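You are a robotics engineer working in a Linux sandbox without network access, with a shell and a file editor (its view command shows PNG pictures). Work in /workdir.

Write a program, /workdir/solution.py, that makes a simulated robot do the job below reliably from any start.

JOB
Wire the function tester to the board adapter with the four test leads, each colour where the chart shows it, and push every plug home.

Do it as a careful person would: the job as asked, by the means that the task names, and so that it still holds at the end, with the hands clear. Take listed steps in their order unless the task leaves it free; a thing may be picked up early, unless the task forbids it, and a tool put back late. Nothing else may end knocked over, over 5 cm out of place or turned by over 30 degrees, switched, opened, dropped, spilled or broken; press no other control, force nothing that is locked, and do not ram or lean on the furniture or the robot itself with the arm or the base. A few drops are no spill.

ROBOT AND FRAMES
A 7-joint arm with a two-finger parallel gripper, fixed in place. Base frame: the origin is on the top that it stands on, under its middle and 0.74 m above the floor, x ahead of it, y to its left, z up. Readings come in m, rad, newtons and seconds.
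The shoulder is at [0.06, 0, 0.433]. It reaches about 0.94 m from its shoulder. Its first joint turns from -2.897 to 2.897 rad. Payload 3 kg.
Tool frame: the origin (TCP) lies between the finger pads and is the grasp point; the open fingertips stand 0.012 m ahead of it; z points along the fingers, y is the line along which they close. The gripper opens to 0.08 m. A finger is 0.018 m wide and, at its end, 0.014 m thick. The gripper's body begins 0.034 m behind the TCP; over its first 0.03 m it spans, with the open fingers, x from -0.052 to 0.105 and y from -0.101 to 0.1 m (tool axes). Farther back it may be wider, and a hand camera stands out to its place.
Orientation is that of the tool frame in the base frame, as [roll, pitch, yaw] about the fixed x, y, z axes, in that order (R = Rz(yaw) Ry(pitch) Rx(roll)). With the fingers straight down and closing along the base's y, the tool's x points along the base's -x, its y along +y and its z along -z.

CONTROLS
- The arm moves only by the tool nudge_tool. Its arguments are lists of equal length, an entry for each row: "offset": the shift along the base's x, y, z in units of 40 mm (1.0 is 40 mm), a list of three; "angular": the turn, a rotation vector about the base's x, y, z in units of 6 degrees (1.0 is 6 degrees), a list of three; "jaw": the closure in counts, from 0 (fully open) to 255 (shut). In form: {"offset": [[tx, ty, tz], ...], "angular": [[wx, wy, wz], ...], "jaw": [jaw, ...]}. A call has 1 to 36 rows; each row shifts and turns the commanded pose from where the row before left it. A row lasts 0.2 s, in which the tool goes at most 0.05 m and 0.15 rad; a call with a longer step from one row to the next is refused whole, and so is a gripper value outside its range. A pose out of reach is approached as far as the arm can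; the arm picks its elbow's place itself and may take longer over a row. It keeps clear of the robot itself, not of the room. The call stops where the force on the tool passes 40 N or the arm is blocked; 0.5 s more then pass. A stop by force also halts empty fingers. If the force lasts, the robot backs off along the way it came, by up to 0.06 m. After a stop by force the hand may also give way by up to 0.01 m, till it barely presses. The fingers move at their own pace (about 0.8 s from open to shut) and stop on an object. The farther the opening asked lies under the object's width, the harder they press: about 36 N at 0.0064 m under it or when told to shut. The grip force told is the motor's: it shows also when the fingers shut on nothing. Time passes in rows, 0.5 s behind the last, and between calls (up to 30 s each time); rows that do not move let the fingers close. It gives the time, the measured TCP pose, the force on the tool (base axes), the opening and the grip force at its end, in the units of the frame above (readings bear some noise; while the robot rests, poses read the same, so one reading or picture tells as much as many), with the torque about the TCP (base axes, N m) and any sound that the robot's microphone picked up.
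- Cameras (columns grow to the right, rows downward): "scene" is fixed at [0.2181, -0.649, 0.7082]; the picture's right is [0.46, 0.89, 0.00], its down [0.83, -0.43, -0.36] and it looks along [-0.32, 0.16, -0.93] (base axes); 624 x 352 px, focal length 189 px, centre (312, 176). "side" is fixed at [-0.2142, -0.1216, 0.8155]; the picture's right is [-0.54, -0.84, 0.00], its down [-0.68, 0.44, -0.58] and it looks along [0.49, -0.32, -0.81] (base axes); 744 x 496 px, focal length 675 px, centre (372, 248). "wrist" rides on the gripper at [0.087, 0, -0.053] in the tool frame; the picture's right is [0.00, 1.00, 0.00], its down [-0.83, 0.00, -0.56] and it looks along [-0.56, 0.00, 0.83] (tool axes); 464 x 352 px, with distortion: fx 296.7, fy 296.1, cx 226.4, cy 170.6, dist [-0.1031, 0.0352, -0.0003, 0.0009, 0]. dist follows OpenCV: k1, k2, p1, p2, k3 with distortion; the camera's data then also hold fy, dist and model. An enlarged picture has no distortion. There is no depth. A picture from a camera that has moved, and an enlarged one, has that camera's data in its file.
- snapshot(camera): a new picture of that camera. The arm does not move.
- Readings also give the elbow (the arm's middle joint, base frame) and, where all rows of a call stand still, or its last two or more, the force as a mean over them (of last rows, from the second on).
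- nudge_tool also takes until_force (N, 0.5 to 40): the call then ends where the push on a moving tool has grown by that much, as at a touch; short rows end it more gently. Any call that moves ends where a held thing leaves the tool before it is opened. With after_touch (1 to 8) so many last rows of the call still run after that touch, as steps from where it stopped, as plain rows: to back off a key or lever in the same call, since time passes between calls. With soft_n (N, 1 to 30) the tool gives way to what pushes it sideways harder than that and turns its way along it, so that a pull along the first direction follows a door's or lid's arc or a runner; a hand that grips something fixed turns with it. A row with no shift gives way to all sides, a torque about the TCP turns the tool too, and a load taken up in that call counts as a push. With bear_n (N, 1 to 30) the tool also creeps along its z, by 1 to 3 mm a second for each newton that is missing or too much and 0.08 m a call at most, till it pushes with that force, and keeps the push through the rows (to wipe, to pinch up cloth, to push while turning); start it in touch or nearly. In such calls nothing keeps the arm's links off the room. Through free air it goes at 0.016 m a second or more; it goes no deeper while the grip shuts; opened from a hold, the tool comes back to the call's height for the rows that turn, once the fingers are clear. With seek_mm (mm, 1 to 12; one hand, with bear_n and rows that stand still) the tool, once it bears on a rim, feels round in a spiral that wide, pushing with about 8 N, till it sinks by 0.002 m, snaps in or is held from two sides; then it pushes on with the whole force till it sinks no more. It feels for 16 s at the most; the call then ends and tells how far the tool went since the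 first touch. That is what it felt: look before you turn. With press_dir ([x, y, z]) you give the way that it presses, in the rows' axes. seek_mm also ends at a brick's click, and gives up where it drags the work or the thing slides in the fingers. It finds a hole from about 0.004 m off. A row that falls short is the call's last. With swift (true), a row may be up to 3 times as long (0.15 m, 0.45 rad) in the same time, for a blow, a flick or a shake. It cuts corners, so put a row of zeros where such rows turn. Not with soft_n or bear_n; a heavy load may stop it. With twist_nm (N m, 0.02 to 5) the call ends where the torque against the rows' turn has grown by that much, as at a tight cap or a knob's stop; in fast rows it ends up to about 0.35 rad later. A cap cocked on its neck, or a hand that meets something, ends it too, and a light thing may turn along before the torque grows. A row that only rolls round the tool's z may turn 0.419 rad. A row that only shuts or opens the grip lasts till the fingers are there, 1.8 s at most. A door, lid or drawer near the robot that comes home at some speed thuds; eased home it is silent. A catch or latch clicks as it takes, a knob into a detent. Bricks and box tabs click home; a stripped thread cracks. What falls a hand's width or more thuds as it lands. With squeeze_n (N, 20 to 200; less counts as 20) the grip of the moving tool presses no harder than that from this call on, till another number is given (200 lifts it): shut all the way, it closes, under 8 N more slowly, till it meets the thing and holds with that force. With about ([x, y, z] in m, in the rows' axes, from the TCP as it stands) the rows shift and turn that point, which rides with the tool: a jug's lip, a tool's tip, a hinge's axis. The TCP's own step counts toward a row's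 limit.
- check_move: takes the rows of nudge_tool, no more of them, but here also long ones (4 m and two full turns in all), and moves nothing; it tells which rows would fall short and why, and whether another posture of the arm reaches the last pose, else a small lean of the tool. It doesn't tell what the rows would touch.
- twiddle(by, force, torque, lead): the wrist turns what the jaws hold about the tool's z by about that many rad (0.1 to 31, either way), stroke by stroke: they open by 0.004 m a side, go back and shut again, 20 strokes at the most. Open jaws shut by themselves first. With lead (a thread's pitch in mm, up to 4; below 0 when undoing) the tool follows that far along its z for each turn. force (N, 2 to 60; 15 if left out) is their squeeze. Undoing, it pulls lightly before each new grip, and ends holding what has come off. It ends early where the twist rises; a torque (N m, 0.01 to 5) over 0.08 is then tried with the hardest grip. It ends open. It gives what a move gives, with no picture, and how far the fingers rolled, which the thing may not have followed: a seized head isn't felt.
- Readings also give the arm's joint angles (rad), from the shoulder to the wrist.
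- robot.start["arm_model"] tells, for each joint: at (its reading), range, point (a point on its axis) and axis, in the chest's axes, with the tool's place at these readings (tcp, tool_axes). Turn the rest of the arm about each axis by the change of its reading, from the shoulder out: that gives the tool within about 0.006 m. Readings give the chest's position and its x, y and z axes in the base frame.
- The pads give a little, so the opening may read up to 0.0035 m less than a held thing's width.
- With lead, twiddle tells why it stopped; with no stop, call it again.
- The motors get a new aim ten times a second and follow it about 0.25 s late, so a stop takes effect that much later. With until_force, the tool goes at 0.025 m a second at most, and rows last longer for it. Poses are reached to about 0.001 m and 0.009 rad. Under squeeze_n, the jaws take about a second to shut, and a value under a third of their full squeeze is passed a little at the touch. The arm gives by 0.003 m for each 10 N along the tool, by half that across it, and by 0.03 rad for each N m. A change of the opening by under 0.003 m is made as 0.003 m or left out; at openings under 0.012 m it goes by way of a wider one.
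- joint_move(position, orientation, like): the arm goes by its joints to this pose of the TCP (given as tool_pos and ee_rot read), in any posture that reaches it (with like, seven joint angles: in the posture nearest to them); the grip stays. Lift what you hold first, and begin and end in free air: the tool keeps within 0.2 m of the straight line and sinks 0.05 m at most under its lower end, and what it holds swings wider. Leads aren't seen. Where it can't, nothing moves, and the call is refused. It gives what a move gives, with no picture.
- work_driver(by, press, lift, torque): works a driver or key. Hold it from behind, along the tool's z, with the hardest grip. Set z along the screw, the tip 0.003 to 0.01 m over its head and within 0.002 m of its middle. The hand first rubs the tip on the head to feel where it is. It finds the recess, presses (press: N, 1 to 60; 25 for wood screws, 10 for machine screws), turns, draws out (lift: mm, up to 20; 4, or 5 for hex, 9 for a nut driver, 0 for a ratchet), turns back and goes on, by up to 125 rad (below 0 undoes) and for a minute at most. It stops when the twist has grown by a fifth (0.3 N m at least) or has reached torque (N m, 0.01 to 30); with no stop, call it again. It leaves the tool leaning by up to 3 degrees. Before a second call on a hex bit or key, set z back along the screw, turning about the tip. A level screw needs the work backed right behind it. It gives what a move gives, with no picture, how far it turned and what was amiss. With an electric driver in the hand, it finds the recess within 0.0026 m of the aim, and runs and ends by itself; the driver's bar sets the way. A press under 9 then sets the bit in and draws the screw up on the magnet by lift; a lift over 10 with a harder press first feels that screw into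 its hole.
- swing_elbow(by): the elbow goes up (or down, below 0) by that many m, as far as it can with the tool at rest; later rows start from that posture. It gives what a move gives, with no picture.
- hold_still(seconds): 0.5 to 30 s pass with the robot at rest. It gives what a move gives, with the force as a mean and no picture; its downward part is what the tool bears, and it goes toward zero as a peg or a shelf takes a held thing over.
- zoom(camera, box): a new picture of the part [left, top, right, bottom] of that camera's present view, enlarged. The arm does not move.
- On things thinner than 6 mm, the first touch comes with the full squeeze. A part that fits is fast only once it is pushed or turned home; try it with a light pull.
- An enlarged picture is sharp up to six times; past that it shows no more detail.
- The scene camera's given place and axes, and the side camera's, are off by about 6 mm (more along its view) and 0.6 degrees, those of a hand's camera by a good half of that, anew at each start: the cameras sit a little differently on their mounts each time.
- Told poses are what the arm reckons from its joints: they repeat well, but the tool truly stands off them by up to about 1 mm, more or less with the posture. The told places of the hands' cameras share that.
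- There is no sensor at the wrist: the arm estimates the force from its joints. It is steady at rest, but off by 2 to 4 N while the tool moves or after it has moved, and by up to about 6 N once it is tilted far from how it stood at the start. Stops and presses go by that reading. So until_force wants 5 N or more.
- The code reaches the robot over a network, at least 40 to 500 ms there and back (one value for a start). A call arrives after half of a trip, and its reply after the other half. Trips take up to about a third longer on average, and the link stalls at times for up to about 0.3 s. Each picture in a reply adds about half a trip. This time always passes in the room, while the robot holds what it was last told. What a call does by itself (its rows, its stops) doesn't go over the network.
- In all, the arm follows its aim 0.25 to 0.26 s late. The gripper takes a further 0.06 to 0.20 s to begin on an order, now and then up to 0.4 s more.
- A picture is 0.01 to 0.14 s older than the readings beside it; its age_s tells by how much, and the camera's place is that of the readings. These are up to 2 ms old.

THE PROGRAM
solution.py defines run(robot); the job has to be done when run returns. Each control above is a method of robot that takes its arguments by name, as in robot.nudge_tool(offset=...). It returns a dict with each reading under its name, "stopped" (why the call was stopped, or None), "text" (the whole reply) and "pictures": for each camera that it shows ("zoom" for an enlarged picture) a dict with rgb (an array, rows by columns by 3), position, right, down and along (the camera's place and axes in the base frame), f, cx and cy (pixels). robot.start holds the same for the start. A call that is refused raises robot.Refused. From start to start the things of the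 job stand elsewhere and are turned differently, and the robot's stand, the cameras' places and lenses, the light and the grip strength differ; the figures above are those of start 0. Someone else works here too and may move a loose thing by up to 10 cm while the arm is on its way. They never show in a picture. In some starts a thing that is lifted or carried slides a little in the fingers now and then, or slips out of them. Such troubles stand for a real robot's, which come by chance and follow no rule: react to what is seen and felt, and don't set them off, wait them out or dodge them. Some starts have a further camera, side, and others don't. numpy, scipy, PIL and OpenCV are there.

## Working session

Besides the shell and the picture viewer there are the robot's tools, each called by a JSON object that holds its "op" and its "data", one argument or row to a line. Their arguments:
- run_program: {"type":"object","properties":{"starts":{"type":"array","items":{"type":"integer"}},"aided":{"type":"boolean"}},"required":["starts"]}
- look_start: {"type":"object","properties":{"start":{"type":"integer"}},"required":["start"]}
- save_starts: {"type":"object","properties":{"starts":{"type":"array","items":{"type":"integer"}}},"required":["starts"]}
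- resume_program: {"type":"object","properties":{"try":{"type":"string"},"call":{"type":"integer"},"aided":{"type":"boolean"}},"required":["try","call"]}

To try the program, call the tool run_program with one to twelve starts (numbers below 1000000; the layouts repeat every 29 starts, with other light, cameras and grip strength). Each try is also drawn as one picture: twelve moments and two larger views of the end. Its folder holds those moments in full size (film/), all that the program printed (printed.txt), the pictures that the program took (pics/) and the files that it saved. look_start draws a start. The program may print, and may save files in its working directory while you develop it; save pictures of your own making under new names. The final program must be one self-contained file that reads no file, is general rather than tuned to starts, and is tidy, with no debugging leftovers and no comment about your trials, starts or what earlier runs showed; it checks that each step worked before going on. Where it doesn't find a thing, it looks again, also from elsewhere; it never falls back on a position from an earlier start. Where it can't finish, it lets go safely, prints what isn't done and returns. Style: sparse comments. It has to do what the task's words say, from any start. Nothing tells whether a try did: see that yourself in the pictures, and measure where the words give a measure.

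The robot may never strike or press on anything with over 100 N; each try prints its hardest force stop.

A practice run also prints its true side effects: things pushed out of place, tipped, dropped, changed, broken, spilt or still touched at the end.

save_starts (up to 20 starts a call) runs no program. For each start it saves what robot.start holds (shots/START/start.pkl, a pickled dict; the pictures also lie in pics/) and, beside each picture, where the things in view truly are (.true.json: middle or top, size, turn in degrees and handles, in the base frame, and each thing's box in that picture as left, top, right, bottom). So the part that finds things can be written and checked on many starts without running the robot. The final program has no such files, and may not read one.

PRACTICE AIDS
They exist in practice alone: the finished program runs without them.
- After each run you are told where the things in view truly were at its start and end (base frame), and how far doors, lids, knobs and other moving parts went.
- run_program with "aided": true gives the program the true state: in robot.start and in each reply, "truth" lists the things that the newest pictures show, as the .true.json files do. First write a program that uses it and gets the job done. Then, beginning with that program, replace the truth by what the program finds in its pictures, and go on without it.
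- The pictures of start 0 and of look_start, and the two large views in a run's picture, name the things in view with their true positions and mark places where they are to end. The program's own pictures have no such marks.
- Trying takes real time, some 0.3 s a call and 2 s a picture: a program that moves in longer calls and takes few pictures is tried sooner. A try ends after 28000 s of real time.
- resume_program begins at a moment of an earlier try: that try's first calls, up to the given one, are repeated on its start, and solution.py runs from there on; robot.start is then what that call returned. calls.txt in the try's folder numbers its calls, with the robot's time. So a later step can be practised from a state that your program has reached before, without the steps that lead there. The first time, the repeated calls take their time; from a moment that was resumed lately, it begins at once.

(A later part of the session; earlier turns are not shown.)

```bash
cd /workdir; cat dev/p1_base.py dev/p2_arm.py dev/p3_view.py
```

```text
"""Wires the function tester to the board adapter with four test leads, as the chart shows."""
import re
from collections import namedtuple
from contextlib import suppress
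from dataclasses import dataclass
from functools import lru_cache
from itertools import product

import cv2
import numpy as np
from scipy.ndimage import distance_transform_edt, map_coordinates
from scipy.optimize import least_squares, minimize
from scipy.spatial.transform import Rotation

UP = np.array([0.0, 0.0, 1.0])
COLOURS = ("red", "yellow", "blue", "black")
SOCKET_NAMES = ("24V", "0V", "PE", "SIG", "MES", "A", "B", "C", "D", "E")

# Sizes of the things, in m. A plug's frame has its origin at the pin's tip and x along the pin.
SOCKET_PITCH, SOCKET_HEIGHT, BOX_SPACING = 0.04, 0.036, 0.27
PIN, BODY_MIDDLE, BODY_END, BOOT_END, PLUG_HALF = 0.014, 0.031, 0.048, 0.059, 0.0065
# A cable from a socket is off the bench up to HANGING before the boxes.
LEAD_LENGTH, BENCH_DEPTH, HANGING = 0.48, 0.35, 0.17

Pose = namedtuple("Pose", "p R")
Block = namedtuple("Block", "centre half axes radius", defaults=(np.eye(3), 0.0))


class GiveUp(Exception):
    pass


class Setback(Exception):
    """A step did not work; the bench is looked at anew."""


def unit(v):
    return v / np.linalg.norm(v, axis=-1, keepdims=True)


def flat(v):
    return unit(v * [1, 1, 0])


def turn(axis, angle):
    return Rotation.from_rotvec(np.multiply.outer(angle, axis)).as_matrix()


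def bearing(angle):
    return np.stack([np.cos(angle), np.sin(angle), np.zeros_like(angle)], -1)


def angle_of(v):
    return np.arctan2(v[..., 1], v[..., 0])


def wrap(angle):
    return (angle + np.pi) % (2 * np.pi) - np.pi


def level(heading):
    return np.stack(np.broadcast_arrays(heading, np.cross(UP, heading), UP), -1)


def hand_axes(heading, tilt):
    """Fingers down and tilted towards the heading, with the camera trailing."""
    return level(heading) @ turn([0, 1, 0], np.pi - tilt)


def shifted(pose, by):
    return Pose(pose.p + by, pose.R)


def seen_from(frame, pose):
    return Pose((pose.p - frame.p) @ frame.R, frame.R.T @ pose.R)


def carried_by(frame, pose):
    return Pose(frame.p + frame.R @ pose.p, frame.R @ pose.R)


def tool_for(plug, held):
    """The tool's pose that puts a plug, which lies so in the tool frame, at the given pose."""
    R = plug.R @ held.R.T
    return Pose(plug.p - R @ held.p, R)


def distance_to(block, points):
    d = np.abs((points - block.centre) @ block.axes) - block.half
    return np.linalg.norm(np.maximum(d, 0), axis=-1) + np.minimum(d.max(-1), 0) - block.radius


def corners(block):
    signs = np.array(list(product((-1, 1), repeat=3)))
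    return block.centre + (signs * np.add(block.half, block.radius)) @ block.axes.T


def plug_block(plug):
    return Block(plug.p - 0.036 * plug.R[:, 0], (0.023, PLUG_HALF, PLUG_HALF), plug.R)


def boot_of(plug):
    return plug.p - BOOT_END * plug.R[:, 0]


def finger_room(pose, gap, blocks):
    parts = np.array([(side * (gap / 2 + y), z, r) for side in (-1, 1)
                      for y, z, r in ((0.007, 0.004, 0.009), (0.008, -0.008, 0.01), (0.013, -0.021, 0.011))])
    centres = pose.p[..., None, :] + parts[:, :2] @ np.swapaxes(pose.R, -1, -2)[..., 1:, :]
    gaps = [distance_to(block, centres) - parts[:, 2] for block in blocks]
    return np.min(gaps, (0, -1)) if gaps else np.inf


def finger_blocks(pose, gap):
    parts = ((0.007, 0.002, (0.009, 0.007, 0.010)), (0.016, -0.021, (0.011, 0.010, 0.013)))
    return [Block(pose.p + pose.R @ [0, side * (gap / 2 + y), z], half, pose.R)
            for side in (-1, 1) for y, z, half in parts]


# ---------------------------------------------------------------- arm

STAND = [
    Block((-0.025, 0.035, 0.085), (0.175, 0.165, 0.015)),
    Block((0.015, 0.0, 0.135), (0.085, 0.06, 0.01), radius=0.035),
    Block((0.06, 0.0, 0.25), (0.0, 0.0, 0.2), radius=0.068),
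    Block((0.0, 0.0, 0.0), (0.02, 0.02, 0.0), radius=0.085),
]

# Spheres (x, y, z, radius) that fill the hand, in the tool frame.
HAND = np.array(
    [(side * x, y * span, z, r) for side in (-1, 1) for y in np.linspace(-1, 1, 9)
     for x, span, z, r in ((0.010, 0.091, -0.044, 0.010), (0.015, 0.086, -0.088, 0.016))]
    + [(-0.045, y, z, 0.009) for y in (-0.01, 0.01) for z in (-0.051, -0.072)]
    + [(x, -0.065, -0.125, 0.023) for x in (-0.018, 0.018)]
    + [(0.093, 0, -0.063, 0.02), (0.055, 0, -0.082, 0.01), (0, 0.08, -0.112, 0.022),
       (0, 0, -0.14, 0.048), (0, 0, -0.2, 0.052), (0, 0, -0.25, 0.05)])


class Arm:
    """Kinematics, clearance and motion."""

    def __init__(self, robot):
        self.robot = robot
        model, chest = robot.start["arm_model"], np.array(robot.start["chest position"])
        self.zero = np.array(model["at"])
        self.low, self.high = np.array(model["range"]).T
        self.pivots, self.axes = np.array(model["point"]) + chest, unit(np.array(model["axis"]))
        self.tool = Pose(np.array(model["tcp"]) + chest,
                         Rotation.from_matrix(np.array(model["tool_axes"]).T).as_matrix())
        self.rng = np.random.default_rng(0)
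        self.obstacles = list(STAND)
        self.jaw, self.heard = 0, set()
        self.note(robot.start)

    def note(self, reply, aim=None):
        self.reply = reply
        self.pose = Pose(np.array(reply["tool_pos"]), Rotation.from_euler("xyz", reply["ee_rot"]).as_matrix())
        self.q, self.gap = np.array(reply["joint angles"]), reply["finger_gap"]
        self.heard.update(re.findall("snap|pop", "".join(re.findall("heard:.*", reply.get("text", "")))))
        kept = aim is not None and not reply["stopped"] and self.near(aim, 0.025, 0.1)
        self.aim = aim if kept else self.pose
        return kept and self.near(aim, 0.004, 0.03)

    def near(self, pose, metres, radians):
        return (np.linalg.norm(pose.p - self.pose.p) < metres
                and Rotation.from_matrix(pose.R @ self.pose.R.T).magnitude() < radians)

    def forward(self, q):
        q = np.atleast_2d(q) - self.zero
        R, t, pivots, axes = np.tile(np.eye(3), (len(q), 1, 1)), np.zeros((len(q), 3)), [], []
        for pivot, axis, angle in zip(self.pivots, self.axes, q.T):
            pivots.append(R @ pivot + t)
            axes.append(R @ axis)
            R = R @ turn(axis, angle)
            t = pivots[-1] - R @ pivot
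        return Pose(R @ self.tool.p + t, R @ self.tool.R), np.stack(pivots, 1), np.stack(axes, 1)

    def inverse(self, pose, seeds):
        q, solved = np.atleast_2d(seeds), [np.empty((0, 7))]
        for _ in range(30):
            tool, pivots, axes = self.forward(q)
            twist = Rotation.from_matrix(pose.R @ tool.R.transpose(0, 2, 1)).as_rotvec()
            error = np.c_[pose.p - tool.p, 0.3 * twist]
            J = np.concatenate([np.cross(axes, tool.p[:, None] - pivots), 0.3 * axes], 2)
            step = (J @ np.linalg.solve(J.transpose(0, 2, 1) @ J + 1e-4 * np.eye(6), error[..., None]))[..., 0]
            done = np.abs(error).max(1) < 2e-4
            solved.append(q[done])
            q = np.clip(q + step / np.maximum(1, 2 * np.abs(step).max(1, keepdims=True)), self.low, self.high)[~done]
            if not len(q):
                break
        return np.concatenate(solved)

    def room_for(self, centres, radii, extra=()):
        gaps = [centres[..., 2]] + [distance_to(block, centres) for block in (*self.obstacles, *extra)]
        return (np.min(gaps, 0) - radii).min(-1)

    def hand_room(self, pose, extra=()):
        centres = pose.p[..., None, :] + HAND[:, :3] @ np.swapaxes(pose.R, -1, -2)
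        return self.room_for(centres, HAND[:, 3], extra)

    def link_room(self, pivots, axes):
        elbow, wrist, forearm = pivots[:, 3], pivots[:, 4], axes[:, 4]
        centres = np.stack([wrist + d * axes[:, 5] for d in (-0.05, 0.05)]
                           + [wrist - d * forearm for d in (0.1, 0.2, 0.3)]
                           + [elbow + d * axes[:, 3] for d in (-0.05, 0.05)], 1)
        shoulder = np.stack([pivots[:, 1] + d * axes[:, 1] for d in (-0.06, 0.06)], 1)
        to_shoulder = np.linalg.norm(centres[:, :, None] - shoulder[:, None], axis=-1).min((1, 2)) - 0.125
        return np.minimum(self.room_for(centres, 0.062), to_shoulder)

    def postures(self, pose, seeds):
        """Clear postures that reach the pose, and how awkward each is."""
        seeds = seeds[self.rng.integers(len(seeds), size=120)] + self.rng.normal(0, 0.3, (120, 7))
        q = self.inverse(pose, np.r_[self.q[None], seeds, self.rng.uniform(self.low, self.high, (80, 7))])
        if not len(q):
            return q, np.empty(0)
        _, pivots, axes = self.forward(q)
        room, slack = self.link_room(pivots, axes), np.minimum(q - self.low, self.high - q).min(1)
        cost = (np.maximum(0, 1 - room / 0.05) ** 2 * 2 + np.maximum(0, 1 - slack / 0.4) ** 2 * 2
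                + 4 * (pivots[:, 3, 2].max() - pivots[:, 3, 2]) + 0.4 * np.maximum(0, np.abs(q[:, 4]) - 1.3) ** 2
                + 0.3 * np.maximum(0, np.abs(q[:, 2]) - 1.0) ** 2)
        usable = (room > 0.005) & (slack > 0.05)
        return q[usable], cost[usable]

    def route(self, poses, holding=False):
        """The easiest unbroken chain of postures through the poses, and its cost."""
        last, total, layers = self.q[None], np.zeros(1), []
        for pose in poses:
            q, cost = self.postures(pose, last)
            if not len(q):
                return None, np.inf
            step = np.linalg.norm(q[:, None] - last, axis=2)
            edges = total + (np.where(step < 1.3, step ** 2, np.inf) if layers or holding else 0.15 * step)
            keep = np.isfinite(edges.min(1))
            if not keep.any():
                return None, np.inf
            layers.append((q[keep], edges.argmin(1)[keep]))
            last, total = q[keep], (edges.min(1) + cost)[keep]
        chain, index = [], total.argmin()
        for q, previous in layers[::-1]:
            chain.insert(0, q[index])
            index = previous[index]
        return chain, total.min()

    def clear_between(self, a, b, stray=0.15):
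        steps = np.linspace(0, 1, 8 + int(10 * np.abs(b - a).max()))[:, None]
        tool, pivots, axes = self.forward(a + steps * (b - a))
        tips = self.room_for(tool.p[:, None] + tool.R[:, :, 1][:, None] * [[-0.5], [0.5]] * self.gap, 0.025)
        for room, wanted in ((self.hand_room(tool), 0.025), (self.link_room(pivots, axes), 0.025), (tips, 0.04)):
            if room.min() < min(wanted, room[0], room[-1]) - 0.004:
                return False
        line = tool.p[0] + steps * (tool.p[-1] - tool.p[0])
        return np.linalg.norm(tool.p - line, axis=1).max() < stray

    def to_posture(self, q):
        tool = self.forward(q)[0]
        pose = Pose(tool.p[0], tool.R[0])
        try:
            reply = self.robot.joint_move(position=pose.p.tolist(), like=q.tolist(),
                                          orientation=Rotation.from_matrix(pose.R).as_euler("xyz").tolist())
        except self.robot.Refused:
            return False
        return self.note(reply, pose)

    def raised(self, q, by):
        tool = self.forward(q)[0]
        outwards = flat(tool.p[0] - self.pivots[0])
        return list(self.inverse(Pose(tool.p[0] + by * (UP + 0.4 * outwards), tool.R[0]), q))

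    def reach(self, goal):
        """Takes the empty hand to a posture, by a higher way where the direct one is not clear or refused."""
        for attempt in range(3):
            ways = [[]]
            for by in (0.06, 0.13, 0.22):
                first, second = self.raised(self.q, by), self.raised(goal, by)
                ways += [second, first, first + second]
                if first and second:
                    ways += [first + [via] + second for via in self.raised((first[0] + second[0]) / 2, by)]
            chains = ([self.q, *way, goal] for way in ways)
            chain = next((c for c in chains if all(map(self.clear_between, c, c[1:]))), None)
            if chain is None:
                return False
            steps = [a + t * (b - a) for a, b in zip(chain, chain[1:]) for t in np.linspace(0, 1, 2 + 2 * attempt)[1:]]
            if all(self.to_posture(q) for q in steps):
                return True
        return False

    def travel(self, options):
        """Goes to the first of these poses that is easily reached, else to the least awkward."""
        awkward = []
        for pose in options:
            if self.hand_room(pose) < 0.015:
                continue
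            chain, cost = self.route([pose])
            if cost < 1.5 and self.reach(chain[0]):
                return True
            if chain:
                awkward.append((cost, chain[0]))
        return any(self.reach(q) for _, q in sorted(awkward, key=lambda item: item[0])[:4])

    def rows(self, pose, step):
        shift, twist = pose.p - self.aim.p, Rotation.from_matrix(pose.R @ self.aim.R.T).as_rotvec()
        count = int(np.clip(np.ceil(max(np.linalg.norm(shift) / step, np.linalg.norm(twist) / 0.08)), 1, 36))
        return dict(offset=[(shift / count / 0.04).tolist()] * count, jaw=[self.jaw] * count,
                    angular=[(twist / count / np.radians(6)).tolist()] * count)

    def can_slide(self, pose):
        return "fall short" not in self.robot.check_move(**self.rows(pose, 0.02))["text"]

    def slide(self, pose, step=0.015, **guards):
        """A straight move of the tool."""
        return self.note(self.robot.nudge_tool(**self.rows(pose, step), **guards), pose)

    def set_gap(self, gap):
        self.jaw = int(round(255 * (1 - gap / 0.08)))
        self.note(self.robot.nudge_tool(offset=[[0, 0, 0]], angular=[[0, 0, 0]], jaw=[self.jaw]), self.aim)

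    def feel(self, **manner):
        self.note(self.robot.nudge_tool(offset=[[0, 0, 0]] * 5, angular=[[0, 0, 0]] * 5, jaw=[self.jaw] * 5, **manner))

    def settle(self):
        self.note(self.robot.hold_still(seconds=0.5), self.aim)


# ---------------------------------------------------------------- pictures

class View:
    """A picture and its camera; `fix` corrects the camera's place and turn, in its own axes."""

    def __init__(self, picture, fix=np.zeros(6)):
        self.picture, self.rgb = picture, picture["rgb"]
        told = np.stack([picture["right"], picture["down"], picture["along"]], 1)
        self.eye = picture["position"] + told @ fix[:3]
        self.axes = told @ Rotation.from_rotvec(fix[3:]).as_matrix()
        self.f, self.centre = picture["f"], np.array([picture["cx"], picture["cy"]]) - 0.5

    def project(self, points):
        local = (points - self.eye) @ self.axes
        return self.centre + self.f * local[..., :2] / np.maximum(local[..., 2:], 0.01)

    def onto(self, pixels, point, normal=UP):
        """Where the pixels' rays meet a plane."""
        rays = ((pixels - self.centre) / self.f) @ self.axes[:, :2].T + self.axes[:, 2]
        return self.eye + rays * ((point - self.eye) @ normal / (rays @ normal))[..., None]

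    def metres_per_pixel(self, points):
        return (points - self.eye) @ self.axes[:, 2] / self.f

    def warp(self, image, points):
        pixels = self.project(points).astype(np.float32)
        return cv2.remap(image, pixels[..., 0], pixels[..., 1], cv2.INTER_LINEAR)

    def cover(self, solids):
        """Mask of the pixels that these convex sets of points cover."""
        mask = np.zeros(self.rgb.shape[:2], np.uint8)
        for points in solids:
            cv2.fillConvexPoly(mask, cv2.convexHull(np.round(self.project(points)).astype(np.int32)), 1)
        return mask


def sample(image, pixels):
    return map_coordinates(image, [pixels[..., 1], pixels[..., 0]], order=1, mode="nearest")


def disc(size):
    size = int(size) // 2 * 2 + 1
    return cv2.getStructuringElement(cv2.MORPH_ELLIPSE, (size, size))


def find_boards(view):
    """Green patches as large as the circuit board on the adapter: (misfit, centre, long axis)."""
    hue, saturation, value = cv2.split(cv2.cvtColor(cv2.GaussianBlur(view.rgb, (0, 0), 0.8), cv2.COLOR_RGB2HSV))
    green = ((hue > 62) & (hue < 90) & (saturation > 110) & (value > 35)).astype(np.uint8)
    count, labels = cv2.connectedComponents(cv2.morphologyEx(green, cv2.MORPH_CLOSE, disc(5)))
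    boards = []
    for label in range(1, count):
        pixels = np.argwhere(labels == label)[:, ::-1]
        if len(pixels) < 40:
            continue
        points = view.onto(pixels, 0.08 * UP)
        centre, (length, width), angle = cv2.minAreaRect(points[:, :2].astype(np.float32))
        if length < width:
            length, width, angle = width, length, angle + 90
        misfit = abs(length - 0.124) + abs(width - 0.084)
        if misfit < 0.08 and np.hypot(*centre) < 1.0 and view.metres_per_pixel(points).min() > 0:
            boards.append((misfit, np.array([*centre, 0.08]), bearing(np.radians(angle))))
    return boards


def round_patches(view, light):
    red = cv2.GaussianBlur(view.rgb[..., 0], (0, 0), 0.6)
    found = []
    for threshold in (25, 35, 50, 70, 95, 125, 160):
        mask = (red > threshold) == light
        for outline in cv2.findContours(mask.astype(np.uint8), cv2.RETR_LIST, cv2.CHAIN_APPROX_NONE)[0]:
            if 16 < len(outline) < 400:
                centre, (short, long), _ = cv2.fitEllipse(outline)
                if 0.93 < cv2.contourArea(outline) / (np.pi * short * long / 4 + 1e-9) < 1.05:
                    point = view.onto(np.array(centre), SOCKET_HEIGHT * UP)
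                    if 0.014 < (long + 1) * view.metres_per_pixel(point) < 0.025:
                        found.append(point)
    return np.reshape(found, (-1, 3))


def disc_centre(view, point, inward, light):
    """Fits a circle to the rim of the printed disc round a socket; gives its centre's pixel."""
    along, angles = np.cross(inward, UP), np.linspace(0, 2 * np.pi, 48, endpoint=False)
    spokes, radii = np.outer(np.cos(angles), along) + np.outer(np.sin(angles), UP), np.arange(0.006, 0.012, 1e-4)
    design, red = np.c_[np.cos(angles), np.sin(angles), np.ones(48)], view.rgb[..., 0].astype(float)
    for _ in range(3):
        profile = sample(red, view.project(point + radii[:, None] * spokes[:, None]))
        edge = np.maximum(0, np.gradient(profile, axis=1) * (-1 if light else 1)) ** 2 + 1e-9
        rim = edge @ radii / edge.sum(1)
        a, b, _ = least_squares(lambda x: design @ x - rim, [0, 0, 0.009], loss="cauchy", f_scale=2e-4).x
        point = point + a * along + b * UP
    return view.project(point)


def find_sockets(view, middle, inward, light):
    """Pixels of a box's five sockets, from left to right, or None."""
    along, points = np.cross(inward, UP), round_patches(view, light)
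    points = points[np.linalg.norm(points - middle, axis=1) < 0.15]
    best, row = 0.004, None
    for a, b in product(points, repeat=2):
        if abs((b - a) @ along - 4 * SOCKET_PITCH) < 0.012:
            apart = np.linalg.norm(np.linspace(a, b, 5)[:, None] - points, axis=2)
            misfit = apart.min(1).max() + 0.1 * abs(np.linalg.norm(b - a) - 4 * SOCKET_PITCH)
            if misfit < best:
                best, row = misfit, points[apart.argmin(1)]
    return None if row is None else np.array([disc_centre(view, point, inward, light) for point in row])


def socket_row(x, y, angle, height):
    return np.array([x, y, height]) + np.outer(np.arange(-2, 3) * SOCKET_PITCH, np.cross(bearing(angle), UP))


def adjust(sightings, rows):
    """Fits both socket rows and the hand camera's mounting error to all sightings."""
    def residuals(x):
        errors = []
        for picture, box, pixels in sightings:
            view, points = View(picture, x[8:]), socket_row(*x[4 * box:4 * box + 4])
            errors.append((view.project(points) - pixels) * view.metres_per_pixel(points)[:, None] / 3e-4)
        return np.r_[np.ravel(errors), (x[[3, 7]] - SOCKET_HEIGHT) / 3e-4, x[8:11] / 0.005, x[11:] / 0.008]

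    fit = least_squares(residuals, np.r_[np.ravel(rows), np.zeros(6)], x_scale=1e-3, loss="soft_l1")
    return fit.x[:8].reshape(2, 4), fit.x[8:], 3e-4 * np.median(np.abs(fit.fun))
```

```bash
cd /workdir; cat dev/p4_leads.py
```

```text
def surroundings(rgb, window, ignore=None):
    """The picture with small things taken out."""
    if ignore is not None and not ignore.all():
        rgb = rgb[tuple(distance_transform_edt(ignore, return_distances=False, return_indices=True))]
    return cv2.medianBlur(np.ascontiguousarray(rgb), min(int(window) // 2 * 2 + 1, 201)).astype(np.float32)


def colour_evidence(rgb, ground):
    """How much each pixel, set against the ground, looks like each lead colour; a lead gives 1 or more."""
    r, g, b = cv2.split(np.log((rgb + np.float32(8)) / (ground + 8)))
    red, yellow, blue = r - np.maximum(g, b), np.minimum(r, g) - b, (b - (r + g) / 2) / 0.75
    black = -np.max([r, g, b], 0) / 0.9 - np.maximum(0, np.max([red, yellow, blue], 0) - 0.3)
    # Black with a sheen is no darker than a shadow, but greyer than the bluish mat.
    sheen = (r + g + b < -0.3) & (cv2.dilate(np.maximum(red, yellow), disc(5)) < 0.45)
    return np.maximum(0, np.dstack([red, yellow, blue, black + 4 * sheen * np.clip(r - (g + b) / 2 - 0.02, 0, 0.15)]))


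def plane_points(corner, right, down, width, height):
    """A grid of millimetres."""
    rows, columns = np.mgrid[:height, :width][..., None] / 1000
    return corner + columns * right + rows * down


def read_chart(view, centre, along, upward):
    """The colour of each used socket, from the chart's row of dots, or None."""
    image = view.warp(view.rgb, plane_points(centre - 0.28 * along + 0.16 * upward, along, -upward, 560, 320))
    dots, colours = [], []
    for colour, layer in zip(COLOURS, cv2.split(colour_evidence(image, surroundings(image, 51)))):
        blobs = cv2.morphologyEx((layer > 0.5).astype(np.uint8), cv2.MORPH_OPEN, disc(9))
        _, _, stats, centres = cv2.connectedComponentsWithStats(blobs)
        for area, spot in zip(stats[1:, cv2.CC_STAT_AREA], centres[1:]):
            if area < 500:
                dots.append(spot)
                colours.append(colour)
    grey, slots = cv2.GaussianBlur(image.mean(2), (0, 0), 2), np.r_[0:5, 5.73:10]
    best, wiring = 0, None
    for (a, b), first, last in product(product(dots, repeat=2), (0, 1), (8, 9)):
        pitch = (b - a) / (slots[last] - slots[first])
        if not (22 < pitch[0] < 55 and abs(pitch[1]) < 0.3 * pitch[0]):
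            continue
        spots = a + np.outer(slots - slots[first], pitch)
        apart = np.linalg.norm(spots[:, None] - dots, axis=2)
        used = apart.min(1) < 0.22 * pitch[0]
        found = {int(k): colours[apart[k].argmin()] for k in np.flatnonzero(used)}
        if sorted((colour, k // 5) for k, colour in found.items()) == sorted(product(COLOURS, (0, 1))):
            whiteness = sample(grey, spots[~used]).min()
            if whiteness > best:
                best, wiring = whiteness, found
    return wiring


def patch(xs, ys):
    return np.array([(x, y, 0) for x in xs for y in ys]) / 1000


# Points of a plug seen from above: those that should show its colour, and those that should not.
BODY = patch(range(-45, -16, 2), (-4, 0, 4))
OUTLINE = [(patch(range(-45, -16, 2), (-4, 4)), 1.0), (patch(range(-70, -49, 2), (0,)), 0.5),
           (patch(range(-10, -1, 2), (-4, 0, 4)), -0.4), (patch(range(-60, -52, 2), (-7, 7)), -0.25),
           (patch(range(-46, -15, 5), (-11, 11)), -0.35)]


class Bench:
    """A map of the lead colours before the boxes, in millimetres; `hanging` are those with a plug in a socket."""

    def __init__(self, origin, inward, hanging):
        along = np.cross(inward, UP)
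        self.corner = origin - 0.55 * along + 0.15 * inward + PLUG_HALF * UP
        self.axes, self.hanging = np.stack([along, -inward], 1), hanging
        self.points = plane_points(self.corner, along, -inward, 1100, 600)
        self.layers, self.range = np.zeros((600, 1100, 4), np.float32), np.full((600, 1100), np.inf)
        self.ahead = (origin - self.points) @ inward
        self.anything = self.tall = self.layers.max(2)

    def add(self, view, screens):
        hidden = cv2.dilate(view.cover(corners(block) for block in screens), disc(7))
        distance = np.linalg.norm(self.points - view.eye, axis=2)
        nearer = (view.warp(255 - 255 * hidden, self.points) == 255) & (distance < self.range)
        ground = surroundings(view.rgb, 0.06 * view.f / view.eye[2], hidden)
        evidence = view.warp(np.minimum(1, colour_evidence(view.rgb, ground)), self.points)
        self.layers[nearer], self.range[nearer] = evidence[nearer], distance[nearer]
        self.anything = cv2.morphologyEx(self.layers.max(2), cv2.MORPH_CLOSE, disc(5))
        self.tall = np.max([cv2.morphologyEx(self.anything, cv2.MORPH_OPEN, disc(9)),
                            *(self.layer(colour) * (self.ahead < HANGING) for colour in self.hanging)], 0)

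    def layer(self, colour):
        return self.layers[..., COLOURS.index(colour)]

    def at(self, layer, points):
        return sample(layer, (points - self.corner) @ self.axes * 1000)

    def under(self, layer, pose, points):
        """The layer's values at points given in the frame of one or many poses."""
        return self.at(layer, pose.p[..., None, :] + points @ np.swapaxes(pose.R, -1, -2))

    def spots(self, colour):
        return self.points[::3, ::3][(self.layer(colour)[::3, ::3] > 0.7) & (self.ahead[::3, ::3] < BENCH_DEPTH)]

    def others(self, colour):
        """The lead colours but this one; black counts less, as shadows pass for it."""
        return np.max([self.layer(other) * (0.65 if other == "black" else 1) for other in COLOURS if other != colour], 0)

    def plugs(self, colour, count):
        layer = np.ascontiguousarray(self.layer(colour))
        layer_or_cover = np.maximum(layer, 0.6 * self.others(colour))
        solid = cv2.morphologyEx(self.anything, cv2.MORPH_CLOSE, disc(7))
        core = (cv2.blur(layer, (13, 21)) > 0.15) & (cv2.erode(solid, disc(7)) > 0.4) & (self.ahead < BENCH_DEPTH)
        spots = self.points[::2, ::2][core[::2, ::2]][:4000]
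        headings = bearing(np.radians(np.arange(0, 360, 5)))
        poses = Pose(spots[:, None] + BODY_MIDDLE * headings, level(headings))
        score = sum(weight * self.under(layer_or_cover if weight > 0 else layer, poses, points).mean(-1)
                    for points, weight in OUTLINE)
        score[(self.under(solid, poses, BODY) > 0.4).mean(-1) < 0.85] = 0
        score[self.under(layer, poses, BODY).mean(-1) < 0.35] = 0
        found = []
        while len(found) < count and score.size and score.max() > 0.7:
            i, k = np.unravel_index(score.argmax(), score.shape)
            found.append(Pose(poses.p[i, k], poses.R[k]))
            score[distance_to(plug_block(found[-1]), spots) < 0.003] = 0
        return found

    def cable(self, colour, plug):
        """Points a centimetre apart along the cable, from the plug's boot on."""
        path, angle = [boot_of(plug)], angle_of(-plug.R[:, 0])
        bends, ahead = np.linspace(-0.6, 0.6, 25), np.arange(0.004, 0.021, 0.002)[:, None]
        while len(path) < LEAD_LENGTH / 0.01:
            rays = path[-1] + bearing(angle + bends)[:, None] * ahead
            support = self.at(self.layer(colour), rays).mean(1) - 0.15 * np.abs(bends)
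            if support.max() < 0.2:
                break
            angle += bends[support.argmax()]
            path.append(path[-1] + 0.01 * bearing(angle))

    def far_end(self, colour, plug):
        """Where the other plug of this plug's lead should lie, going by the cable; None if that is not seen."""
        spots = self.spots(colour)
        if len(spots):
            offsets = spots - (boot_of(plug) - 0.02 * plug.R[:, 0])
            cable = self.cable(colour, Pose(spots[np.linalg.norm(offsets, axis=1).argmin()] + BOOT_END * plug.R[:, 0], plug.R))
            if len(cable) > 12:
                heading = flat(cable[-1] - cable[-5])
                return Pose(cable[-1] + PIN * heading, level(heading))
        return None

    def clearances(self, colour, piece):
        """Maps of the distance to anything and to anything tall, once this piece of a lead has gone."""
        pixels = np.round((piece - self.corner) @ self.axes * 1000).astype(np.int32)
        gone = cv2.polylines(np.zeros(self.tall.shape, np.uint8), [pixels], False, 1, 23) > (self.others(colour) > 0.6)
        return [distance_transform_edt((layer < 0.6) | gone) / 1000 for layer in (self.anything, self.tall)]


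PLUG_BODY = np.concatenate([corners(Block(np.array([-BODY_MIDDLE, 0, 0]), np.array([0.0165, 0.0063, 0.0063]) - bevel))
                            for bevel in 0.002 * (1 - np.eye(3))])


def fit_plug(view, colour, guess, spread, screens, nearby=()):
    """Fits the silhouette of the plug's body; `spread` is the doubt in its own x, y, z, roll, pitch and yaw.

    Gives the pose and how much of the silhouette shows the plug's colour."""
    hidden, pixel = view.cover(map(corners, screens)), view.metres_per_pixel(plug_block(guess).centre)
    ignore = view.cover(corners(block._replace(radius=0.003)) for block in (*screens, *nearby, plug_block(guess)))
    ground = surroundings(view.rgb, 0.04 / pixel, ignore)
    tint = np.median(ground / (ground.mean(2, keepdims=True) + 1), (0, 1))
    evidence = colour_evidence(view.rgb, ground.mean(2, keepdims=True) * tint)[..., COLOURS.index(colour)]
    evidence = cv2.morphologyEx(evidence, cv2.MORPH_OPEN, np.ones((1, int(0.0045 / pixel) * 2 + 1)))
    free, spread = np.flatnonzero(spread), np.array(spread, float)

    def moved(x):
        change = np.zeros(6)
        change[free] = x * spread[free]
        R = guess.R @ Rotation.from_rotvec(change[3:]).as_matrix()
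        return Pose(guess.p + guess.R @ change[:3] + BODY_MIDDLE * (R[:, 0] - guess.R[:, 0]), R)

    def silhouette(x):
        plug = moved(x)
        return view.cover([plug.p + PLUG_BODY @ plug.R.T])

    def misfit(x):
        return 0.003 * x @ x - np.vdot(weight, silhouette(x)) / expected.sum()

    expected = silhouette(np.zeros(len(free))) > hidden
    if not expected.any():
        return guess, 0.0
    evidence = np.minimum(1, evidence / max(0.7, np.median(evidence[expected])))
    weight = (2 * evidence - 1) * (1 - hidden)
    x = min(np.random.default_rng(0).normal(size=(200, len(free))), key=misfit)
    for size in (1.0, -0.5, 0.2):
        simplex = np.r_[[x], x + size * np.eye(len(x))]
        x = minimize(misfit, x, method="Nelder-Mead", options=dict(initial_simplex=simplex, xatol=0.02, maxfev=200)).x
    shown = silhouette(x) * (1 - hidden)
    return moved(x), np.vdot(evidence, shown) / max(shown.sum(), 0.3 * expected.sum())


def dragged(chain, shifts, turns):
    """How a lead comes to lie when a hand moves its first link; its last link is a plug.

    `shifts` (step, case, xyz) and `turns` (step, case) count from the start. In each step the lead slides and
    bends as little as it can."""
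    points = chain[:, 0] + 1j * chain[:, 1]
    lengths, count = np.abs(np.diff(points)), len(chain) - 1
    start, first = points[0], np.angle(points[1] - points[0])
    angles, points = np.tile(np.unwrap(np.angle(np.diff(points))), (shifts.shape[1], 1)), points[1:]
    friction, stiffness = np.r_[np.ones(count - 2), 4, 4], np.r_[np.ones(count - 2), 20] * 3
    bends, outer = np.diff(np.eye(count), axis=0), np.maximum.outer(range(count), range(count))
    for hand, twist in zip(start + shifts[..., :1] + 1j * shifts[..., 1:2], turns):
        before, bent = points, angles @ bends.T
        angles[:, 0] = first + twist
        for _ in range(6):
            links = lengths * np.exp(1j * angles)
            slid, bending = hand + links.cumsum(1) - before, angles @ bends.T - bent
            grip, resistance = friction / (np.abs(slid) + 0.0005), stiffness / np.sqrt(np.abs(bending) + 0.01)
            grips, pulls = (np.cumsum(terms[:, ::-1], 1)[:, ::-1] for terms in (grip, grip * slid))
            slope = (links.conj() * pulls).imag + (resistance * bending) @ bends
            curve = ((links[:, :, None] * links[:, None].conj()).real * grips[:, outer]
                     + bends.T @ (resistance[..., None] * bends))
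            angles[:, 1:] -= np.linalg.solve(curve[:, 1:, 1:], slope[:, 1:, None])[..., 0]
        points = hand + np.cumsum(lengths * np.exp(1j * angles), 1)
    chains = np.stack([points.real, points.imag, np.full(points.shape, PLUG_HALF)], -1)
    heading = bearing(angles[:, -1])
    return chains, Pose(chains[:, -1] + PIN * heading, level(heading))


def spaced(points, step):
    run = np.r_[0, np.linalg.norm(np.diff(points, axis=0), axis=1).cumsum()]
    marks = np.linspace(0, run[-1], max(2, round(run[-1] / step) + 1))
    return np.stack([np.interp(marks, run, column) for column in points.T], 1)
```

```bash
cd /workdir; cat dev/p5_job.py
```

```text
# ---------------------------------------------------------------- the job

# A plug is gripped this far behind its tip, with the hand tilted and the TCP at one of two heights.
GRIP_AT, GRIP_TILT, LOW_GRIP, HIGH_GRIP = 0.037, 0.3, 0.0163, 0.0187
GRIP_GAP, PATIENCE = 0.024, 40
GRIP_ZONE = patch(range(-46, -24, 2), (-2, 2))
BETWEEN_FINGERS = patch(range(-50, -23, 2), range(-10, 11, 2))
UNDER_FINGERS = patch(range(-46, -23, 2), (*range(-28, -11, 2), *range(12, 29, 2)))
AROUND_CABLE = patch(range(-13, 14, 2), range(-25, 26, 2))
PULLS = np.concatenate([reach * bearing(np.arange(16) * np.pi / 8) for reach in (0.03, 0.05, 0.075, 0.1, 0.14, 0.2)])

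Grasp = namedtuple("Grasp", "plug skew held")


@dataclass(eq=False)
class Stage:
    """How a lead lies now or later: its open sockets, points on its cable and the moves that may follow."""
    sockets: list
    cable: np.ndarray
    moves: list


@dataclass(eq=False)
class Move:
    plug: Pose
    socket: int
    cost: float
    after: Stage


def nearness(cable, plug):
    """1 where a cable passes the plug's grip, falling to 0 well away from it."""
    gaps = np.linalg.norm((cable - plug.p + GRIP_AT * plug.R[:, 0])[:, :2], axis=1)
    return np.clip((0.06 - gaps.min(initial=1)) / 0.04, 0, 1)


def nominal_grip(height):
    R = turn([0, 1, 0], np.pi - GRIP_TILT).T
    return Pose(R @ [GRIP_AT, 0, PLUG_HALF - height], R)


def swivelled(plug, angle):
    R = turn(UP, angle) @ plug.R
    return Pose(plug.p + GRIP_AT * (R[..., 0] - plug.R[..., 0]), R)


def taking(pick):
    """Above the plug, on it, backwards out from under whatever lies across the pin, and up."""
    back = -0.03 * flat(pick.R[:, 2])
    return [shifted(pick, by) for by in (0.075 * UP, 0, back + 0.012 * UP, back + 0.065 * UP)]


class Job:
    def __init__(self, robot):
        self.robot, self.arm = robot, Arm(robot)
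        self.wrist = robot.start["pictures"]["wrist"]
        view, tool = View(self.wrist), self.arm.pose
        self.mount = Pose((view.eye - tool.p) @ tool.R, tool.R.T @ view.axes)
        self.fix = np.zeros(6)
        self.wiring, self.depths, self.holding = {}, {}, None
        self.open, self.unchecked, self.unpressed = set(), set(), set()
        self.failed, self.pressed = [], []

    def picture(self, target, half_width):
        """An enlarged hand-camera picture of the space round a point."""
        self.arm.settle()
        tool = self.arm.pose
        local = ((target - tool.p) @ tool.R - self.mount.p) @ self.mount.R
        size = np.array(self.wrist["rgb"].shape[1::-1])
        half = size / 2 * min(1, half_width * self.wrist["f"] / local[2] / (size[0] / 2))
        middle = np.clip([self.wrist["cx"], self.wrist["cy"]] + self.wrist["f"] * local[:2] / local[2],
                         half, size - half)
        box = np.round(np.r_[middle - half, middle + half]).astype(int).tolist()
        return View(self.robot.zoom(camera="wrist", box=box)["pictures"]["zoom"], self.fix)

    def viewpoint(self, target, distance, heading, slant, lean=0.0):
        """The tool's pose that shows the target above the fingers, seen aslant from behind the heading."""
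        axes = turn(heading, lean) @ hand_axes(heading, slant - 0.46)
        sight = turn(heading, lean) @ (np.sin(slant) * heading - np.cos(slant) * UP)
        return Pose(target - distance * sight - axes @ self.mount.p, axes)

    def look(self, target, distance, heading, slant, half_width, swings=(0, 0.5, -0.5)):
        away = np.sign(np.cross(heading, UP) @ (target - self.arm.pivots[0]))
        options = [self.viewpoint(target, distance, turn(UP, swing) @ heading, slant + more, away * lean)
                   for lean, more in ((0, 0), (0.2, 0), (0.4, 0.1), (0.6, 0.2)) for swing in swings]
        return self.picture(target, half_width) if self.arm.travel(options) else None

    def board_sightings(self):
        """Places where the circuit board may be: first from the start's pictures, then looking round."""
        pictures = self.robot.start["pictures"]
        for step in range(7):
            yield from sorted((board for picture in pictures.values() for board in find_boards(View(picture))),
                              key=lambda board: board[0])[:2]
            spot = np.array([*self.arm.pose.p[:2], 0.42])
            self.arm.travel([Pose(spot, hand_axes(bearing(step * np.pi / 3), 0))])
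            self.arm.settle()
            pictures = {name: self.robot.snapshot(camera=name)["pictures"][name] for name in pictures}

    def find_boxes(self):
        for _, centre, _ in self.board_sightings():
            heading = flat(centre - self.arm.pose.p)
            view = self.look(centre, 0.45, heading, 0.1, 0.4, swings=(0, 0.8, -0.8, 1.6, -1.6, 2.4, -2.4))
            boards = find_boards(view) if view else []
            if not boards:
                continue
            _, centre, axis = min(boards, key=lambda board: board[0])

            def blueness(along):
                spots = centre - 0.01 * UP - np.outer(np.linspace(0.18, 0.34, 30), along)
                red, _, blue = np.median(view.warp(view.rgb, spots[None])[0], axis=0)
                return (blue - red) / (blue + red + 20)

            along = max((axis, -axis), key=blueness)
            inward = np.cross(UP, along)
            adapter = centre * [1, 1, 0] - 0.04 * inward + SOCKET_HEIGHT * UP
            if self.measure_sockets([adapter - BOX_SPACING * along, adapter], inward):
                return
            self.arm.obstacles = list(STAND)
        raise GiveUp("the tester and the adapter were not found")

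    def place_boxes(self, middles, inward):
        self.inward, self.along = inward, np.cross(inward, UP)
        self.origin = np.mean(middles, axis=0) * [1, 1, 0]
        axes = np.stack([self.along, inward, UP], 1)
        tester, adapter = (middle * [1, 1, 0] for middle in middles)
        self.boxes = [Block(tester + axes @ [0, 0.05, 0.035], (0.113, 0.05, 0.035), axes),
                      Block(adapter + axes @ [0, 0.05, 0.035], (0.108, 0.05, 0.035), axes),
                      Block(adapter + axes @ [0, 0.05, 0.075], (0.063, 0.043, 0.006), axes),
                      Block(adapter + axes @ [0, 0.05, 0.08], (0.08, 0.014, 0.01), axes),
                      Block(adapter + axes @ [0, 0.065, 0.1], (0.05, 0.02, 0.02), axes)]
        chart = Block(self.origin + axes @ [0, 0.25, 0.1], (0.28, 0.09, 0.16), turn(self.along, -0.33) @ axes)
        walls = [Block(self.origin + axes @ [0, 0.46, 0.5], (1.5, 0.1, 1.0), axes),
                 Block(self.origin + axes @ [0.7, 0, 0.5], (0.1, 1.5, 1.0), axes)]
        self.arm.obstacles = [*STAND, *self.boxes, chart, *walls]

    def measure_sockets(self, middles, inward):
        self.place_boxes(middles, inward)
        sightings = []
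        for box in (1, 0):
            seen = 0
            for distance, slant, swing, lean in ((0.3, 0.85, 0, 0), (0.26, 1.15, 0, 0), (0.25, 0.95, 0.5, 0),
                                                 (0.25, 0.95, -0.5, 0), (0.25, 0.9, 0, 0.35), (0.25, 0.9, 0, -0.35),
                                                 (0.33, 1.0, 0.25, 0), (0.33, 1.0, -0.25, 0)):
                pose = self.viewpoint(middles[box], distance, turn(UP, swing) @ inward, slant, lean)
                if seen >= 5 or not self.arm.travel([pose]):
                    continue
                view = self.picture(middles[box], 0.13)
                pixels = find_sockets(view, middles[box], inward, light=box == 0)
                if pixels is not None:
                    seen += 1
                    sightings.append((view.picture, box, pixels))
                    points = view.onto(pixels, SOCKET_HEIGHT * UP)
                    middles[box], inward = points.mean(0), np.cross(UP, flat(points[-1] - points[0]))
            if seen < 2:
                return False
        rows, self.fix, misfit = adjust(sightings, [[*middle[:2], angle_of(inward), middle[2]] for middle in middles])
        self.sockets = np.concatenate([socket_row(*row) for row in rows])
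        self.place_boxes([self.sockets[2], self.sockets[7]], np.cross(UP, flat(self.sockets[9] - self.sockets[0])))
        self.entries = np.repeat(bearing(rows[:, 2]), 5, axis=0)
        return misfit < 0.0008
```

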